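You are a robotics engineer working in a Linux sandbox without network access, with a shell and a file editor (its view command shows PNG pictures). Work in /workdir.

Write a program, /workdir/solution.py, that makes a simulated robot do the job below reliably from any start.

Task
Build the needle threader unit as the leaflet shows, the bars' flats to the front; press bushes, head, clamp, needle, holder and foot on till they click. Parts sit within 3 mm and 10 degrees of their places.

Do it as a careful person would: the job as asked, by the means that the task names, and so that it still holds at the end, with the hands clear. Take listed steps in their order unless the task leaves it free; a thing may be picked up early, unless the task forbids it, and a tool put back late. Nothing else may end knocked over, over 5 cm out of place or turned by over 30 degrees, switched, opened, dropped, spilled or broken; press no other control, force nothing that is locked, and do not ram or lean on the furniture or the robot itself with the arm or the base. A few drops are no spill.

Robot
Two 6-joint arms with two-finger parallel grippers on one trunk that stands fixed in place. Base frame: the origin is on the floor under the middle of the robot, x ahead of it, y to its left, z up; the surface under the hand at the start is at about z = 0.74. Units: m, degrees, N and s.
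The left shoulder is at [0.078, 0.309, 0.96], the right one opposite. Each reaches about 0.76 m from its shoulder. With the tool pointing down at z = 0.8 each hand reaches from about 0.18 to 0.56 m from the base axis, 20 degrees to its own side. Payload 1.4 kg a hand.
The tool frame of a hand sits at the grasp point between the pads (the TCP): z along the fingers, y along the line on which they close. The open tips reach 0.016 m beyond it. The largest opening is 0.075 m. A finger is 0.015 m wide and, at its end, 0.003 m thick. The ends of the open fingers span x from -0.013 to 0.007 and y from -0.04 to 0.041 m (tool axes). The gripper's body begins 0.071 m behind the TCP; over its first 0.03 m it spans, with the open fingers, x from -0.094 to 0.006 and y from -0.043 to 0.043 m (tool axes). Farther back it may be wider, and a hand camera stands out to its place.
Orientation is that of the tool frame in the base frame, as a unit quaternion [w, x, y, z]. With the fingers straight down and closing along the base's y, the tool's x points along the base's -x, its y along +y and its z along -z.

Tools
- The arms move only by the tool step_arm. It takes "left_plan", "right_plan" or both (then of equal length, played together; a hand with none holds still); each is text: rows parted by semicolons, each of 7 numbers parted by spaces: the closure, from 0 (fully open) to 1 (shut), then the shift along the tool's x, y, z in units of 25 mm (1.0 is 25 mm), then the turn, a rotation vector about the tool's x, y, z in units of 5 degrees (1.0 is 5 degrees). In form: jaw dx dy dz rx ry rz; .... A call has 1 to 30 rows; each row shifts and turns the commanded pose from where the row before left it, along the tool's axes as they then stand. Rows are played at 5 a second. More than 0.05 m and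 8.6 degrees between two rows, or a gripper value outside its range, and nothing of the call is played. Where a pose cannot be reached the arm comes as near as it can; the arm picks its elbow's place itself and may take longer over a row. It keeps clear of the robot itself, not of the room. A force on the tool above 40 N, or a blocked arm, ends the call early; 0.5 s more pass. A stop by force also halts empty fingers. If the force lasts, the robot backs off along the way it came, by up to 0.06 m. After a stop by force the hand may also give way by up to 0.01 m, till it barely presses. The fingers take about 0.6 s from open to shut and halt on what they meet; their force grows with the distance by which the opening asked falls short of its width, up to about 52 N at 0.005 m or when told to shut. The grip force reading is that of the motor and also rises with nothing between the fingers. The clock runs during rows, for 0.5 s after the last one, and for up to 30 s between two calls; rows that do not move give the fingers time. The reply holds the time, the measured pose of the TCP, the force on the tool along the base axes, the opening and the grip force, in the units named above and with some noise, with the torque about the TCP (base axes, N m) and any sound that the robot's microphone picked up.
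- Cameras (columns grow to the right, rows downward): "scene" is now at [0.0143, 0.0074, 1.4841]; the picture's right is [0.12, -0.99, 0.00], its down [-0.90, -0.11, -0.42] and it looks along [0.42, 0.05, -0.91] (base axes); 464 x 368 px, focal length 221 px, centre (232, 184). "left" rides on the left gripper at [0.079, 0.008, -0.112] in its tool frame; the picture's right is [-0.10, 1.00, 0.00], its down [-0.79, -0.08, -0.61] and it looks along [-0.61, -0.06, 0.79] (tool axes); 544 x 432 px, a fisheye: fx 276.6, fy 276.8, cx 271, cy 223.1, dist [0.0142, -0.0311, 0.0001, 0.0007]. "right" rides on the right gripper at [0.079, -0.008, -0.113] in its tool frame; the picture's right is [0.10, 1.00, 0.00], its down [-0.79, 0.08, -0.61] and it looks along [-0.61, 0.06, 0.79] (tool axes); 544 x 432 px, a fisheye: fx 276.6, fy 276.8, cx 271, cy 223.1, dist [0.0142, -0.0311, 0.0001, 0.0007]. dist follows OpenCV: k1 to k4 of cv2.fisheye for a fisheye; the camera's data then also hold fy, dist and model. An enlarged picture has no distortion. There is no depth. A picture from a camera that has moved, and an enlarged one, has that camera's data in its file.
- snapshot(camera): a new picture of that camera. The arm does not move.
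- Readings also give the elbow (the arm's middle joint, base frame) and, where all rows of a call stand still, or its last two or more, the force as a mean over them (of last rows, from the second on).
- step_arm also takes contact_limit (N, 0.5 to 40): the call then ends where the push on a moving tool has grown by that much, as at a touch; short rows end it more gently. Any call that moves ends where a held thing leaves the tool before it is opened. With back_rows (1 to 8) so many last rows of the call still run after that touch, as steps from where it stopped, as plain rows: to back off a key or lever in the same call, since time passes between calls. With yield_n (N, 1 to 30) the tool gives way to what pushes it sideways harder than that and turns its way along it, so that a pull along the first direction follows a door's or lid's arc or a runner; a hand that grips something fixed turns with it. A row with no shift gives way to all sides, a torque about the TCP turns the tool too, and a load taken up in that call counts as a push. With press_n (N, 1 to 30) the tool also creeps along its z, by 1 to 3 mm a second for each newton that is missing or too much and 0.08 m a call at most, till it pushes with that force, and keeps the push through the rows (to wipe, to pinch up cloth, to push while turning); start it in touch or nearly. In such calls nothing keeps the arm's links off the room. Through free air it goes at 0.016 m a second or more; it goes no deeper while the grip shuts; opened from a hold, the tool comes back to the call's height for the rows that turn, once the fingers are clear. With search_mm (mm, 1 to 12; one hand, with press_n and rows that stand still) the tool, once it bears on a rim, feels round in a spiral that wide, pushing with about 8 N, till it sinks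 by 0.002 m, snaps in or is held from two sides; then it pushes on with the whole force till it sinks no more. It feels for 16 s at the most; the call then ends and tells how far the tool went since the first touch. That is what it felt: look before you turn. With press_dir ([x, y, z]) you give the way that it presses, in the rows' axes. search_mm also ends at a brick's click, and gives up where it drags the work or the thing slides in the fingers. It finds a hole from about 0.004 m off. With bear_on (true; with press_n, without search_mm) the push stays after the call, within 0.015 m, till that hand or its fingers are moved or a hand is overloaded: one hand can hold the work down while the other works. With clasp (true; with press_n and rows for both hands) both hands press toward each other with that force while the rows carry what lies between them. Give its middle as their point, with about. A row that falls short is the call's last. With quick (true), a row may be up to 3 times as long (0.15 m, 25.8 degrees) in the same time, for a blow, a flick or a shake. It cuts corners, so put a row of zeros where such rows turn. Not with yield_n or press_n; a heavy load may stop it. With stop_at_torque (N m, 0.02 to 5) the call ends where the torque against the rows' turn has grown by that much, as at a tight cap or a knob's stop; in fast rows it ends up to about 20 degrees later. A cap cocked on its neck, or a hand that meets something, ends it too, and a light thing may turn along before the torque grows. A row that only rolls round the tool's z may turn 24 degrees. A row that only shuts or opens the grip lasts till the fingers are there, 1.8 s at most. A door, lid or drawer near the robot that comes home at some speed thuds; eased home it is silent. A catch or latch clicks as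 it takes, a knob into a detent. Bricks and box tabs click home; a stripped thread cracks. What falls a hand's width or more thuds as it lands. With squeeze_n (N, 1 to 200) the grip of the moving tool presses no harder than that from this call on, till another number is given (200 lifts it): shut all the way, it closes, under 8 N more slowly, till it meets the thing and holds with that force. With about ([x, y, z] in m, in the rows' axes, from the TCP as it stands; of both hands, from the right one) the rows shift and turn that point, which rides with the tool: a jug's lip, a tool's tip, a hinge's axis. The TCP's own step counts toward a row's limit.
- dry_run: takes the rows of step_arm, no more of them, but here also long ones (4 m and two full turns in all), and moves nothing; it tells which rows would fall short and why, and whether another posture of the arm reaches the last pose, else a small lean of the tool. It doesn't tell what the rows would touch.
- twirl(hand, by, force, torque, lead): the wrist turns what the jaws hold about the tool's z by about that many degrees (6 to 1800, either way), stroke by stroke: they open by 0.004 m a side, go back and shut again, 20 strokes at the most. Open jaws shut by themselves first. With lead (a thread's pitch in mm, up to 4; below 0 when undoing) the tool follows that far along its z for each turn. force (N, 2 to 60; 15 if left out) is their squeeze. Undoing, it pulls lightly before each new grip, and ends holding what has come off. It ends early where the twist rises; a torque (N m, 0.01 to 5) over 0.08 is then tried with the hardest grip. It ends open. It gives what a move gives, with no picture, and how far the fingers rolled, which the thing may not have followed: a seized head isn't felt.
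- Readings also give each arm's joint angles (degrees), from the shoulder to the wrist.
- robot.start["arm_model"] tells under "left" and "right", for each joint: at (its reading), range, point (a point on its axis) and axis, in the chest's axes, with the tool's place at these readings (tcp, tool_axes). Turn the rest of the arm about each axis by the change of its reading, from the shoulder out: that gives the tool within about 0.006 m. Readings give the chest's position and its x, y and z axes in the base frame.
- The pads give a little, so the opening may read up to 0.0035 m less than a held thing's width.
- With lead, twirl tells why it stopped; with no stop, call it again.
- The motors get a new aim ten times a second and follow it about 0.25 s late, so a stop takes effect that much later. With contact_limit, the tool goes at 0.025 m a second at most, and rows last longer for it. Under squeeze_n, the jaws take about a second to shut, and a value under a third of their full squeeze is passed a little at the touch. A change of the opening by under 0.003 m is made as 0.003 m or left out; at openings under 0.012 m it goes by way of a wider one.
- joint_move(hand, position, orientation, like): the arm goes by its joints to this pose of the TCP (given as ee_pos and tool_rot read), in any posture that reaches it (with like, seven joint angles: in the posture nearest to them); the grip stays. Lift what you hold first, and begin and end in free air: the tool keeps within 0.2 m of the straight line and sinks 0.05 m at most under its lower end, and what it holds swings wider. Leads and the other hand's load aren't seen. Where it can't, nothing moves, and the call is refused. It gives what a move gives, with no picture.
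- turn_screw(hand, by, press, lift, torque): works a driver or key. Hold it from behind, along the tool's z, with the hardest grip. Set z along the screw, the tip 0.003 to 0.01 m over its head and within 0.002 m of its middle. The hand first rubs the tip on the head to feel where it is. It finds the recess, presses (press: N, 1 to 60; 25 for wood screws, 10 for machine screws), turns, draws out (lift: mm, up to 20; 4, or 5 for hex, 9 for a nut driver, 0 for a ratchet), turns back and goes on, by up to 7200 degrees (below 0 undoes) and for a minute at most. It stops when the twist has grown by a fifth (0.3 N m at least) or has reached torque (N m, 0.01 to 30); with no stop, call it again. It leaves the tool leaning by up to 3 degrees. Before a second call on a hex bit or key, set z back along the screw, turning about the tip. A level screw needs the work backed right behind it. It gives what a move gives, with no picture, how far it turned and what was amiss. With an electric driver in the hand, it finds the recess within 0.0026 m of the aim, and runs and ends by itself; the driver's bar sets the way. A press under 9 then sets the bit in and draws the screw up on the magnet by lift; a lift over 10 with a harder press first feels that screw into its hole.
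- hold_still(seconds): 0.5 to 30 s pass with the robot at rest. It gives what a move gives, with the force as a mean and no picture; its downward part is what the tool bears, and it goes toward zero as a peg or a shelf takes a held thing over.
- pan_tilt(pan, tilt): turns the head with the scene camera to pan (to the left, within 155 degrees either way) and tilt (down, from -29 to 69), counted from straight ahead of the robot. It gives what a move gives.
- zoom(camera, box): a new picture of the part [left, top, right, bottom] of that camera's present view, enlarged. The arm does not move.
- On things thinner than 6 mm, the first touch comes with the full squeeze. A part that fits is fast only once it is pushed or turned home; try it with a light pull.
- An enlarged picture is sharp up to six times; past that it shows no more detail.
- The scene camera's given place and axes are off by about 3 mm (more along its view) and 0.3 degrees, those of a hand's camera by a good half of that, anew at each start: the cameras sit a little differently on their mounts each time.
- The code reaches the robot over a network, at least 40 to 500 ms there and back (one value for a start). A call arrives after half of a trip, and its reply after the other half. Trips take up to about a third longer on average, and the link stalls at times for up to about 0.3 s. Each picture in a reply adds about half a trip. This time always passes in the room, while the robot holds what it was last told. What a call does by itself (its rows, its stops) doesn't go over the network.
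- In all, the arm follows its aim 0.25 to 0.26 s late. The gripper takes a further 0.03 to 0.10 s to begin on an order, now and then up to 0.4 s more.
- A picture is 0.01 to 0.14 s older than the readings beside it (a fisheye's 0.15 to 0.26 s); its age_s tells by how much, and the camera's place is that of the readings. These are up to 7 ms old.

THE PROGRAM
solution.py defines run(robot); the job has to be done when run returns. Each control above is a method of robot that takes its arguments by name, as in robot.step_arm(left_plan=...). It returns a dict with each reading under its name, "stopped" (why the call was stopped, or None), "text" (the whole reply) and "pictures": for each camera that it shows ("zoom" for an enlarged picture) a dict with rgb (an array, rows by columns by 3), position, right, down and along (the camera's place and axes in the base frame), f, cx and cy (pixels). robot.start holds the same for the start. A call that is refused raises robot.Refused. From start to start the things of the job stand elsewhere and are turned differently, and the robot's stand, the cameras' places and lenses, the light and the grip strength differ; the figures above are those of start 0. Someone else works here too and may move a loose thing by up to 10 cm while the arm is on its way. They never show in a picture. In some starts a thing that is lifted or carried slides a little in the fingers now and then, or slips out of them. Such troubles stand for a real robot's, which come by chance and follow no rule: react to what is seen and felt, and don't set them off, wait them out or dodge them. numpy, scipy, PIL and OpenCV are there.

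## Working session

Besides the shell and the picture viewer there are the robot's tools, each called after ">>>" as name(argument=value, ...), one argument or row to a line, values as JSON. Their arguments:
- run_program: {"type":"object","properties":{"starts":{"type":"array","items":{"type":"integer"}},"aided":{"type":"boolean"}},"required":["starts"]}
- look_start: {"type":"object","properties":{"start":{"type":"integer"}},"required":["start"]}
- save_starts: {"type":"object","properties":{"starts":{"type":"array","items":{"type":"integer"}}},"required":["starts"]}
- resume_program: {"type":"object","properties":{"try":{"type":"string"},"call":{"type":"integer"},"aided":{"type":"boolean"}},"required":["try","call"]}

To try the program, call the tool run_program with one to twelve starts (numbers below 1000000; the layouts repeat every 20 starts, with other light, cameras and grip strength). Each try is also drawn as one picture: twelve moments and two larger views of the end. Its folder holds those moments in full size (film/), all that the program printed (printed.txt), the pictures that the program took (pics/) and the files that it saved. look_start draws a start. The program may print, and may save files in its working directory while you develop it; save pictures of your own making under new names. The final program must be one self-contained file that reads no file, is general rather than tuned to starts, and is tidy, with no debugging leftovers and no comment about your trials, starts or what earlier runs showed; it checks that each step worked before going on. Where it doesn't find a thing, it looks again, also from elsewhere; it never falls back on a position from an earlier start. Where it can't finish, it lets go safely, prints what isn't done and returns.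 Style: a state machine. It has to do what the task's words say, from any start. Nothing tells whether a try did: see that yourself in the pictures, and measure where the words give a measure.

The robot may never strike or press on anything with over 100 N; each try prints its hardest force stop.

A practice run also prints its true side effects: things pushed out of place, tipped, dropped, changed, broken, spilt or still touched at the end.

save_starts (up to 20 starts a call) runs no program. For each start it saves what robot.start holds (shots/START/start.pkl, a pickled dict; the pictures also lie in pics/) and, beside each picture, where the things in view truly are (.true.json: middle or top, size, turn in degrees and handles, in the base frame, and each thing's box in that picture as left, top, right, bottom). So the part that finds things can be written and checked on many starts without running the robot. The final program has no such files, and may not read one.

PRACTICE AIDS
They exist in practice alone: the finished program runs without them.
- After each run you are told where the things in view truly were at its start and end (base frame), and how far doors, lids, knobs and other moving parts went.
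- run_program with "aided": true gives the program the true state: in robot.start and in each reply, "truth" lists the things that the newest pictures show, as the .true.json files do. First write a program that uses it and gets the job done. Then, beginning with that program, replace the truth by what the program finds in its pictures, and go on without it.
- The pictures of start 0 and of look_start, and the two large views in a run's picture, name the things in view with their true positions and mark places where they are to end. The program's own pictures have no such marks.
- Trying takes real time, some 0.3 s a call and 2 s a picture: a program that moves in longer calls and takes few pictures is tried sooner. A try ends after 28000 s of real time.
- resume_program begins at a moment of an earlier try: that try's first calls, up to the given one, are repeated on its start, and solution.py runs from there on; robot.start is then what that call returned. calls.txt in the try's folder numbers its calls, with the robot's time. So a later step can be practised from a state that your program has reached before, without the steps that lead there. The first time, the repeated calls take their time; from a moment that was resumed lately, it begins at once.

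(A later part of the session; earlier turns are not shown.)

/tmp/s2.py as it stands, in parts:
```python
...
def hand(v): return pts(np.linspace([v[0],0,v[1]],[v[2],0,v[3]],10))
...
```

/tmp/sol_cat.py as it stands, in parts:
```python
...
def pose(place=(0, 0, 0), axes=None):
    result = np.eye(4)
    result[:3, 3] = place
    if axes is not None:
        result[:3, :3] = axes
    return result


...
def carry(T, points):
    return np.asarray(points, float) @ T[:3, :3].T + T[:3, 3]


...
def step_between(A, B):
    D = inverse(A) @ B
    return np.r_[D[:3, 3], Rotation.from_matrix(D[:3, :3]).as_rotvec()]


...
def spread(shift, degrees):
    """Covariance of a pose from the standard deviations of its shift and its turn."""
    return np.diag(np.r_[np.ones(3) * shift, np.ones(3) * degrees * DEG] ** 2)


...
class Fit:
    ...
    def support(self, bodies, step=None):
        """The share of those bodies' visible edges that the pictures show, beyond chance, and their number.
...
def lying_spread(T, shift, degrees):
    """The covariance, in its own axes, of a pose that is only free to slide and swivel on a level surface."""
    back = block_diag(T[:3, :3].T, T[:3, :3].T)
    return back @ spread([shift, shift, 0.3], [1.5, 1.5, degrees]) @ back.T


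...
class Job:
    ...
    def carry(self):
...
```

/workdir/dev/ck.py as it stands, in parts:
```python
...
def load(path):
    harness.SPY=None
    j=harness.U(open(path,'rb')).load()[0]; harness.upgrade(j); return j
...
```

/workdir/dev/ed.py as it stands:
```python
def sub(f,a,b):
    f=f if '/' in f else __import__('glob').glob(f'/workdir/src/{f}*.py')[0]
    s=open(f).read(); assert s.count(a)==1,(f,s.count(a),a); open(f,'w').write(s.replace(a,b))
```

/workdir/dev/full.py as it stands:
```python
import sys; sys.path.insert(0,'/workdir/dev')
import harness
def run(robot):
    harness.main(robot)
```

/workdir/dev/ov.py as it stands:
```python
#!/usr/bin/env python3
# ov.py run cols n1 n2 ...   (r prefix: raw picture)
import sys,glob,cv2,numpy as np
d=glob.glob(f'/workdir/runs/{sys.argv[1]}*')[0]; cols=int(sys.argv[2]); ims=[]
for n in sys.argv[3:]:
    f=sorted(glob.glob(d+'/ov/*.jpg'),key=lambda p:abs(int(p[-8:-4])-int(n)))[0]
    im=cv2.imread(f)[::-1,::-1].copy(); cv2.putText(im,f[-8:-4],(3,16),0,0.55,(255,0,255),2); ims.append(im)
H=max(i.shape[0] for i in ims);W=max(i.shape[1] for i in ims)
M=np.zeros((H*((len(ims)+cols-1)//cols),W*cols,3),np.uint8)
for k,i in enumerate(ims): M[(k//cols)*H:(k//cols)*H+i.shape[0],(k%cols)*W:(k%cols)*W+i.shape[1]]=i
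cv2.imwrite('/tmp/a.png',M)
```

```bash
cd /workdir; ls runs | tail -5; cat runs/050*/log.txt | cut -c1-220 | head -120
```

```text
049_start470
049_start473
049_start476
049_start479
050_start479
# real 867
 289  601.4 SEARCH return spring 
# real 888
 298  608.8 PLAN return spring 
 298  608.8 APPROACH return spring left (-30, 35) (-90, 35) at [464. 222. 770.]
 302  633.1    fit W all 0.56/1963  left [0.3, 0.9, 0.1, -0.2, -0.3, -0.1] presser b [0.0, 0.0, 0.0] needle ba [0.0, -0.0, -0.4] shaft [0.0, 0.0, 0.0]
 302  633.1 IDENTIFY return spring 
 303  633.1    fit Z all 0.66/1042  left [0.1, -0.2, 0.0, -0.1, 0.2, 0.0] presser b [0.0, 0.0, 0.0] needle ba [0.0, -0.0, -0.5] shaft [0.0, 0.0, 0.0]
 303  633.1       true return spring [-1.8 -1.2  0.1] yaw -82/90 tilt 0/0 
 304  633.1    fit Z all 0.64/1240 part 0.45/250 left [-0.0, -0.0, -0.1, -0.0, 0.0, 0.0] return sp [-0.7, -1.2, 0.4, 0.3, -0.7, 0.6] presser b [0.0, 0.0, 0.0] needle ba [0.0, -0.0, -0.5] shaft [0.0, 0.0, 0.0]
 304  633.1       true return spring [-1.4  1.5 -0.2] yaw -82/90 tilt 0/2 
# real 912
 304  633.1 GRASP return spring 
 305  638.9    slide 21 miss [-1.38 -1.21 -0.16 -0.04  0.28 -0.34] F [-1.4 -0.1  0.5] gap 23.3
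 305  638.9    settle [-1.5 -1.2 -0.2 -0.   0.3 -0.3] 0 -> [-1.5 -1.2 -0.2 -0.   0.3 -0.3]
 306  641.7    slide 14 miss [ 0.36  1.42  0.23  0.17 -0.18  0.04] F [-0.7 -0.4  0.8] gap 23.3
 307  643.2       nudge [ 0.    0.    0.    0.   -0.43  0.  ] [ 0.04 -0.01 -0.05  0.06 -0.32 -0.01]
 307  643.2    settle [ 0.4  1.5  0.2  0.2 -0.2  0. ] 1 -> [ 0.   0.2  0.2 -0.1 -0.2 -0.2]
 308  643.2    fit Z all 0.60/1006 part 0.39/300 left [-0.1, 0.0, -0.1, -0.0, 0.0, -0.0] return sp [0.3, 0.5, 0.5, 0.8, -0.8, 0.4] presser b [0.0, 0.0, 0.0] needle ba [0.0, 0.0, 0.0] shaft [0.0, 0.0, 0.0]
 308  643.2       true return spring [-0.8  1.1 -0.7] yaw -82/91 tilt 0/1 
 308  643.2    settle [-0.5  0.7  0.6 -0.1 -0.2  0.2] 0 -> [-0.5  0.7  0.6 -0.1 -0.2  0.2]
 310  647.1    fit Z all 0.47/851 part 0.03/208 left [0.0, -1.3, -0.1, 0.1, 0.0, 0.0] return sp [0.4, -0.8, 0.1, -1.2, -0.4, 0.4] presser b [0.0, 0.0, 0.0] needle ba [0.0, -0.0, -0.0] shaft [0.0, 0.0, 0.0]
 310  647.1       MOVED return spring [-6.2 -5.4 -0.8] yaw -81/91 tilt 0/1 [460. 213. 778.]
 310  647.1 LIFT return spring gap 9.2 off [-25.71  47.4  -81.12] tilt [-1.2  -0.44] yaw 91.1 hold [ 7.28 -3.77  0.97 -1.82 -0.78  2.24]
 311  651.1    slide 27 miss [ 0.53  0.84 -0.7   0.11 -0.03  0.22] F [-1.3  0.6 -0.7] gap 9.2
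# real 946
 311  651.1 CARRY return spring gap 9.2 off [-26.23  46.49 -53.33] tilt [-1.17 -0.33] yaw 90.9
 313  658.2    fit W all 0.48/1932 part 0.11/124 left [0.5, 0.3, 0.2, -0.3, -0.0, -0.0] return sp [-0.2, -0.2, 0.1, 0.1, 0.1, -0.4] presser b [0.1, -0.0, 1.1] needle ba [-0.1, -0.1, -0.1] shaft [-0.3, -0.0, -0.8]
 313  658.2       MOVED return spring [-7.6  3.6  0.1] yaw 218/30 tilt 2/0 [485. 174. 921.]
 313  658.2       alt part 0.12/124 [-1.0, -1.7, -0.0, -3.5, 2.3, 0.2]
 314  658.2    fit Z all 0.49/2132 part -0.00/189 left [-0.2, -0.2, 0.5, -0.0, 0.1, -0.0] return sp [0.3, -0.1, 0.0, 0.1, 0.2, 0.1] presser b [0.2, -0.1, 3.1] needle ba [-0.0, -0.1, -0.8] shaft [-0.1, -0.1, -2.3]
 314  658.2       true return spring [-7.9  2.6  0.4] yaw 218/30 tilt 2/0 
 314  658.2       alt part 0.07/163 [0.1, -0.2, 1.4, -2.7, 1.6, 0.3]
# real 961
 314  658.2 ALIGN return spring gap 9.2 off [ 0.84 -0.61 60.71] tilt [ 0.33 -0.07] yaw 30.3 hold [ 7.56 -3.83  1.02 -1.74 -0.56  2.28]
 315  662.6    slide 8 miss [-2.7  -0.6  -0.51  0.09  0.19 -0.38] F [1.6 0.2 0.5] gap 9.2
 316  664.0       nudge [ 0.   -0.    0.43  0.    0.29 -0.46] [-0.09 -0.01  0.79 -0.07  0.2  -0.68]
 317  665.5       nudge [ 0.   -0.23 -0.    0.   -0.08  1.03] [-0.05 -0.56 -0.07  0.02 -0.42  1.02]
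 318  666.9       nudge [0.   0.28 0.   0.   0.19 0.  ] [ 0.02  0.35  0.05 -0.01  0.16  0.  ]
 318  666.9    settle [-2.9 -0.6 -1.5  0.1  0.2 -0.4] 3 -> [ 0.1 -0.4  0.5 -0.  -0.1  0. ]
 319  666.9    fit Z all 0.48/2177 part 0.04/206 left [-0.4, -0.5, 0.5, 0.1, 0.0, 0.0] return sp [-0.1, 0.0, -0.1, 0.1, -0.1, -0.5] presser b [0.2, -0.1, 1.3] needle ba [-0.0, -0.1, -0.7] shaft [-0.1, -0.1, -2.7]
 319  666.9       true return spring [-7.5  3.5 -0.2] yaw 218/29 tilt 2/0 
 319  666.9       alt part 0.06/111 [-0.6, -1.0, 6.4, -2.2, 1.9, 0.8]
 320  669.4       nudge [ 0.    0.    0.    0.   -0.21  0.58] [-0.06  0.04  0.01  0.09 -0.3   0.77]
 321  670.8       nudge [ 0.   -0.13  0.    0.    0.    0.32] [-0.04 -0.36  0.43 -0.02 -0.01  0.05]
 322  672.3       nudge [ 0.    0.22 -0.45  0.   -0.14  0.  ] [-0.    0.18 -0.24 -0.01 -0.31  0.04]
 323  673.7       nudge [ 0.   -0.    0.    0.    0.14  0.86] [ 0.07 -0.04  0.09  0.02  0.27  1.01]
 324  675.1       nudge [0.   0.   0.   0.   0.   0.35] [ 0.02 -0.01  0.11  0.01 -0.16  0.61]
 325  676.5       nudge [ 0.   -0.09  0.    0.    0.23  0.24] [ 0.19 -0.07  0.12  0.01  0.32  0.39]
 326  678.0       nudge [ 0.   -0.    0.    0.    0.34  0.31] [-0.09 -0.04  0.05 -0.03  0.04  0.63]
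 327  679.4       nudge [ 0.    0.    0.    0.    0.11 -0.16] [-0.02  0.01  0.    0.    0.29 -0.37]
 328  680.8       nudge [ 0.    0.    0.    0.   -0.2   0.21] [-0.04  0.01  0.   -0.01 -0.26  0.35]
 328  680.8    settle [ 0.9  0.6  0.7 -0.2  0.2  0.7] 9 -> [ 0.2  0.2  1.2 -0.2  1.8  3.6]
 329  680.8    fit Z all 0.50/2230 part 0.05/208 left [0.3, 0.1, -0.1, -0.0, 0.0, -0.0] return sp [0.2, -0.1, -0.0, 0.0, 0.8, 0.7] presser b [0.2, -0.1, 3.3] needle ba [-0.0, -0.1, -0.7] shaft [-0.1, -0.1, -2.7]
 329  680.8       true return spring [-8.3  3.3  0.2] yaw 215/28 tilt 1/1 
 329  680.8       alt part 0.06/95 [-0.7, -1.5, 9.3, -3.1, 1.3, -1.0]
 330  683.2       nudge [ 0.   -0.12  0.    0.   -0.13 -0.39] [ 0.09 -0.18 -0.02  0.14 -0.2  -0.34]
 331  684.6       nudge [0.   0.   0.   0.   0.23 0.35] [-0.    0.    0.02  0.01  0.31  0.28]
 331  684.6    settle [-0.1  0.5  1.1  0.2  1.1  2.4] 2 -> [ 0.3  0.1 -0.3  0.3  1.1  2.2]
 331  684.6 ENGAGE return spring gap 9.2 off [ 0.08  0.03 52.27] tilt [-1.06  0.29] yaw 27.8
 332  686.3      push depth 44.6 xy [-0.9  0.8] tilt [0.  0.1] M [-0.03  0.    0.02] F [-3.1  0.5 -0.2]
 332  686.3 INSERT return spring gap 9.2 off [-1.05  0.95 44.56] tilt [0.05 0.1 ] yaw 27.9
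 333  689.3    slide 15 miss [ 1.67 -0.05  0.7   0.12 -0.29  0.19] F [ 1.5  0.5 -0.2] gap 9.2
 334  692.3    slide 15 miss [ 3.11 -1.69 -4.14  0.02 -0.85 -0.15] F [-1.6  0.1  2. ] gap 9.2
 335  695.4    slide 16 miss [ 6.87 -0.64 -3.14 -0.02 -1.36 -0.05] F [-3.   0.8  2.7] gap 9.2
 336  698.0    slide 10 miss [ 8.37 -1.16 -3.23 -0.08 -1.57 -0.07] F [-0.4  0.7  4.9] gap 9.2
 337  700.6    slide 9 miss [ 8.49 -0.69 -3.25 -0.08 -1.64 -0.11] F [-2.   0.8  2.5] gap 9.2
 337  700.6 RELEASE return spring gap 9.2 off [-9.35  0.87  2.03] tilt [ 1.64 -0.08] yaw 30.1
 338  702.2    !! step_arm None left joints allow a turn about the tool's z of: [30.0, -210.0] | heard: thud
 339  706.3    slide 50 miss [ 0.29 -0.13  1.24  0.02 -0.06  0.31] F [1.3 0.  0.1] gap 24.4
 339  706.3 CHECK return spring 
 340  706.3    fit Z all 0.50/2391 part 0.02/182 left [-0.9, 0.0, 0.8, 0.0, -0.0, 0.1] return sp [-0.5, 0.3, 0.4, -0.4, -0.9, -0.2] presser b [0.2, -0.0, -1.2] needle ba [0.0, 0.0, 2.3] shaft [-0.2, -0.0, 1.3]
 340  706.3       MOVED return spring [-20.1   3.8 -82.3] yaw 211/34 tilt 0/1 [471. 175. 778.]
# real 1036
 340  706.3 stopped by harness
```

```bash
cd /workdir; python3 dev/ov.py 050_start479 2 308 310; grep -A1 -n "^30[5-9] \|^31[01] " runs/050_start479/raw.txt | cut -c1-260 | head -40
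```

```text
31:305 step_arm 00 0.00000 0.00000 0.00000 0.00000 0.00000; 0.68267 0.00000 0.00000 0.00000 0.00000 0.00000 0.00000; 0.68267 0.19982 -0.06796 -0.21531 0.15663 0.12826 0.00549'}
32-   left joints allow a turn about the tool's z of: [100.0, -140.0]
33:306 step_arm 00 0.00000 0.00000 0.00000 0.00000 0.00000; 0.68267 0.00000 0.00000 0.00000 0.00000 0.00000 0.00000; 0.68267 0.19135 0.01468 -0.22849 0.03759 0.13838 -0.00461'}
34-   left joints allow a turn about the tool's z of: [100.0, -140.0]
35:307 step_arm 0.18616 -0.11134 -0.38668 0.22444 0.00444; 0.68267 -0.07473 -0.22144 0.01565 0.38098 -0.12857 0.00000; 0.68267 0.00000 0.00000 0.00000 0.00000 0.00000 0.00000'}
36-   left joints allow a turn about the tool's z of: [100.0, -140.0]
37:308 zoom {'camera': 'left', 'box': [187, 110, 347, 270]}
38-   
39:309 step_arm 000 0.00000 0.00000 0.00000; 1.00000 0.00000 0.00000 0.00000 0.00000 0.00000 0.00000; 1.00000 0.00000 0.00000 0.00000 0.00000 0.00000 0.00000', 'squeeze_n': 20}
40-   left joints allow a turn about the tool's z of: [100.0, -140.0]
41:310 zoom {'camera': 'left', 'box': [198, 111, 358, 271]}
42-   
43:311 step_arm 00 0.00000 0.00000 0.00000 0.00000 0.00000; 1.00000 0.00000 0.00000 0.00000 0.00000 0.00000 0.00000; 1.00000 0.41137 -0.07692 0.27758 0.07413 0.20265 -0.04900'}
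44-   left joints allow a turn about the tool's z of: [100.0, -140.0]
```

View /tmp/a.png

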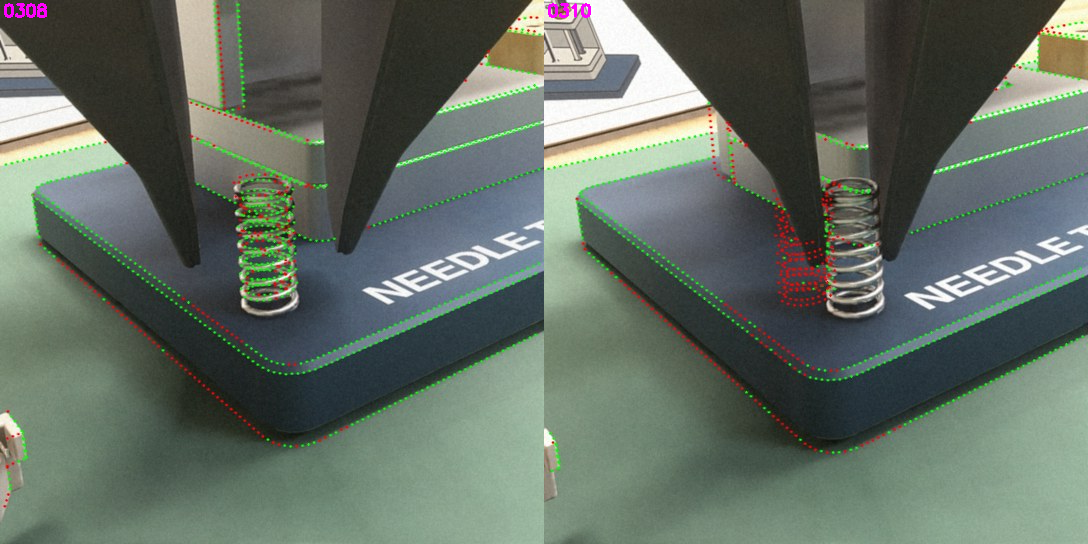

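```bash
cd /workdir; ls runs/050_start479/pics | head -30; python3 - <<'E'
import json,glob
for f in sorted(glob.glob('/workdir/runs/050_start479/pics/*.json'))[-16:]:
    if 'true' in f: continue
    d=json.load(open(f)); print(f[-22:],{k:(v if not isinstance(v,list) else [round(x,4) for x in v]) for k,v in d.items()})
E
grep -n "" runs/050_start479/calls.txt | sed -n '304,314p' | cut -c1-200
```

```text
340_scene.json
340_scene.png
341_zoom.json
341_zoom.png
342_zoom.json
342_zoom.png
343_zoom.json
343_zoom.png
344_zoom.json
344_zoom.png
345_zoom.json
345_zoom.png
346_zoom.json
346_zoom.png
350_left.json
350_left.png
351_zoom.json
351_zoom.png
352_zoom.json
352_zoom.png
357_zoom.json
357_zoom.png
359_zoom.json
359_zoom.png
362_left.json
362_left.png
363_zoom.json
363_zoom.png
368_zoom.json
368_zoom.png
479/pics/341_zoom.json {'position': [0.0234, 0.0218, 1.4963], 'right': [0.2996, -0.9541, 0.0], 'down': [-0.776, -0.2437, -0.5817], 'along': [0.555, 0.1743, -0.8134], 'f': 836.6, 'cx': 16.9, 'cy': 2.6, 'age_s': 0.024}
479/pics/342_zoom.json {'position': [0.0234, 0.0218, 1.4963], 'right': [0.2996, -0.9541, 0.0], 'down': [-0.776, -0.2437, -0.5817], 'along': [0.555, 0.1743, -0.8134], 'f': 836.6, 'cx': 253.1, 'cy': 70.1, 'age_s': 0.038}
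479/pics/343_zoom.json {'position': [0.0234, 0.0218, 1.4963], 'right': [0.2996, -0.9541, 0.0], 'down': [-0.776, -0.2437, -0.5817], 'along': [0.555, 0.1743, -0.8134], 'f': 836.6, 'cx': 468.2, 'cy': 133.4, 'age_s': 0.031}
479/pics/344_zoom.json {'position': [0.0234, 0.0218, 1.4963], 'right': [0.2996, -0.9541, 0.0], 'down': [-0.776, -0.2437, -0.5817], 'along': [0.555, 0.1743, -0.8134], 'f': 836.6, 'cx': -12.7, 'cy': 179.8, 'age_s': 0.024}
479/pics/345_zoom.json {'position': [0.0234, 0.0218, 1.4963], 'right': [0.2996, -0.9541, 0.0], 'down': [-0.776, -0.2437, -0.5817], 'along': [0.555, 0.1743, -0.8134], 'f': 836.6, 'cx': 194.0, 'cy': 230.4, 'age_s': 0.027}
479/pics/346_zoom.json {'position': [0.0234, 0.0218, 1.4963], 'right': [0.2996, -0.9541, 0.0], 'down': [-0.776, -0.2437, -0.5817], 'along': [0.555, 0.1743, -0.8134], 'f': 836.6, 'cx': 388.1, 'cy': 276.8, 'age_s': 0.043}
479/pics/350_left.json {'position': [0.3391, 0.3038, 0.865], 'right': [0.586, 0.8063, 0.0811], 'down': [0.1763, -0.2245, 0.9584], 'along': [0.7909, -0.5473, -0.2736], 'f': 276.6, 'cx': 271.0, 'cy': 223.1, 'fy': 276.8, 'dist': [0.0142, -0.0311, 0.0001, 0.0007], 'model': 'fisheye', 'age_s': 0.186}
479/pics/351_zoom.json {'position': [0.3391, 0.3038, 0.865], 'right': [0.586, 0.8063, 0.081], 'down': [0.1764, -0.2245, 0.9584], 'along': [0.7908, -0.5474, -0.2737], 'f': 725.7, 'cx': 285.0, 'cy': 449.8, 'age_s': 0.186}
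479/pics/352_zoom.json {'position': [0.3391, 0.3038, 0.865], 'right': [0.5861, 0.8062, 0.081], 'down': [0.1764, -0.2245, 0.9584], 'along': [0.7908, -0.5474, -0.2738], 'f': 830.8, 'cx': 300.8, 'cy': 483.6, 'age_s': 0.199}
479/pics/357_zoom.json {'position': [0.3554, 0.2891, 0.8377], 'right': [0.5761, 0.8143, 0.0707], 'down': [0.1926, -0.2193, 0.9565], 'along': [0.7944, -0.5374, -0.2831], 'f': 862.3, 'cx': 286.3, 'cy': 388.6, 'age_s': 0.195}
479/pics/359_zoom.json {'position': [0.355, 0.2882, 0.8376], 'right': [0.5949, 0.8014, 0.0618], 'down': [0.194, -0.2178, 0.9566], 'along': [0.78, -0.5571, -0.285], 'f': 862.3, 'cx': 246.6, 'cy': 385.3, 'age_s': 0.207}
479/pics/362_left.json {'position': [0.5, 0.298, 0.9819], 'right': [0.9892, -0.1353, 0.0557], 'down': [-0.0946, -0.3018, 0.9487], 'along': [-0.1115, -0.9437, -0.3114], 'f': 276.6, 'cx': 271.0, 'cy': 223.1, 'fy': 276.8, 'dist': [0.0142, -0.0311, 0.0001, 0.0007], 'model': 'fisheye', 'age_s': 0.192}
479/pics/363_zoom.json {'position': [0.5001, 0.298, 0.982], 'right': [0.9892, -0.1353, 0.0559], 'down': [-0.0949, -0.3018, 0.9487], 'along': [-0.1115, -0.9437, -0.3114], 'f': 793.6, 'cx': 218.3, 'cy': 526.3, 'age_s': 0.218}
479/pics/368_zoom.json {'position': [0.5, 0.2988, 0.973], 'right': [0.9882, -0.1405, 0.062], 'down': [-0.1023, -0.3006, 0.9482], 'along': [-0.1146, -0.9433, -0.3115], 'f': 870.8, 'cx': 213.0, 'cy': 524.6, 'age_s': 0.218}
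479/pics/379_zoom.json {'position': [0.505, 0.2982, 0.9732], 'right': [0.9778, -0.1894, 0.0905], 'down': [-0.1449, -0.2966, 0.9439], 'along': [-0.1518, -0.936, -0.3174], 'f': 871.5, 'cx': 216.7, 'cy': 524.6, 'age_s': 0.198}
479/pics/390_zoom.json {'position': [0.487, 0.3289, 0.964], 'right': [0.9888, -0.1487, 0.0098], 'down': [-0.0557, -0.3079, 0.9498], 'along': [-0.1382, -0.9397, -0.3127], 'f': 1012.9, 'cx': 72.3, 'cy': 532.6, 'age_s': 0.2}
304:304 635.5 s zoom
305:305 638.9 s step_arm
306:306 641.7 s step_arm
307:307 643.2 s step_arm
308:308 643.5 s zoom
309:309 647.1 s step_arm
310:310 647.4 s zoom
311:311 651.1 s step_arm
312:312 658.2 s step_arm
313:313 658.5 s snapshot
314:314 659.4 s zoom
```

```bash
cd /workdir/dev && python3 - <<'E'
from ed import sub
sub('s8','''        part.cov = part.cov + (lying_spread(part.local, 0.7, 2) if part.parent is None else spread(0, [0, 0, part.roll]))
''','''        if part.parent is None:
            across = hand.tool.local[:3, 1]
            part.local = pose(across * (across @ (carry(hand.tool.local, point) - carry(part.local, part.grip)))) @ part.local
        part.cov = part.cov + (lying_spread(part.local, 0.7, 2) if part.parent is None else spread(0, [0, 0, part.roll]))
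''')
sub('s8','''"""A push fit has to have clicked, and any other part to be seen at its seat."""''','''"""A push fit has to have clicked, and any other part to be seen at its seat; a faint one may be felt there instead."""''')
sub('s8','''            if seen := part.faint or fit.support([part])[0] > part.proof:
                break
        offset = step_between(seated, part.local)
        down = seen and offset[2] < (5 if part.faint else 2.5)
''','''            seen = fit.support([part])[0] > part.proof or part.faint and self.pick is self.place
            if seen or part.faint:
                break
        offset = step_between(seated, part.local)
        down = seen and offset[2] < (5 if part.faint else 2.5)
''')
sub('s8','''            return self.plan if seen else self.search
''','''            return self.plan if seen or part.faint else self.search
''')
E
cat /workdir/solution.py
```

```text
import sys; sys.path.insert(0,'/workdir/dev')
import harness
def run(robot):
    harness.main(robot,resume='/workdir/runs/043_start479/ck/0289_search_return_spring.pkl',stop=lambda j,s:s=='choose')
```

>>> resume_program(
  try="043_start479",
  call=289,
  aided=true,
)

```text
start 479: the program ran to its end; ended at 693 s after 45 calls; force stops 0; side effects: none; picture: runs/051_start479/film.png
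truly, at the start (base frame, m): threader shaft middle [0.57, 0.29, 0.812], turned -90.0 degrees; needle bar middle [0.571, 0.02, 0.818], turned -90.0 degrees; presser bar middle [0.571, -0.045, 0.835], turned -90.0 degrees; oil ring middle [0.5, 0.02, 0.764], turned -90.0 degrees; presser spring middle [0.5, -0.045, 0.778], turned -90.0 degrees; presser collar middle [0.5, -0.11, 0.765], turned -90.0 degrees; threader lever middle [0.5, 0.305, 0.766], turned -90.0 degrees; stop collar middle [0.5, 0.38, 0.765], turned -90.0 degrees; bronze bush middle [0.617, 0.342, 0.761], turned -171.0 degrees; bronze bush middle [0.347, 0.312, 0.761], turned -14.0 degrees; threader head middle [0.444, 0.286, 0.767], turned -90.0 degrees; needle clamp middle [0.44, 0.014, 0.77], turned -90.0 degrees; foot holder middle [0.438, -0.045, 0.771], turned -90.0 degrees; zigzag foot middle [0.435, -0.11, 0.765], turned -90.0 degrees; head frame middle [0.5, 0.155, 0.818], turned -90.0 degrees; threader parts board middle [0.475, 0.155, 0.758], turned -90.0 degrees
truly, at the end (base frame, m): threader shaft middle [0.492, 0.172, 0.838], turned -91.0 degrees; needle bar middle [0.498, 0.144, 0.844], turned -90.0 degrees; presser bar middle [0.517, 0.143, 0.861], turned -90.0 degrees; presser spring middle [0.517, 0.143, 0.874], turned -45.0 degrees; presser collar middle [0.5, -0.11, 0.765], turned -90.0 degrees; return spring middle [0.491, 0.172, 0.86], turned 141.0 degrees; bronze bush middle [0.498, 0.144, 0.849], turned -157.0 degrees; bronze bush middle [0.517, 0.143, 0.849], turned -28.0 degrees; threader head middle [0.444, 0.286, 0.767], turned -90.0 degrees; needle clamp middle [0.44, 0.014, 0.77], turned -90.0 degrees; foot holder middle [0.438, -0.045, 0.771], turned -90.0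 degrees; zigzag foot middle [0.435, -0.11, 0.765], turned -90.0 degrees; head frame middle [0.5, 0.155, 0.818], turned -90.0 degrees; threader parts board middle [0.475, 0.155, 0.758], turned -90.0 degrees; threader leaflet middle [0.78, 0.154, 0.873], turned -81.0 degrees
```

```bash
cd /workdir; cp dev/full.py solution.py; rm -rf /tmp/src_052; cp -r src /tmp/src_052
```

```text
(no output)
```

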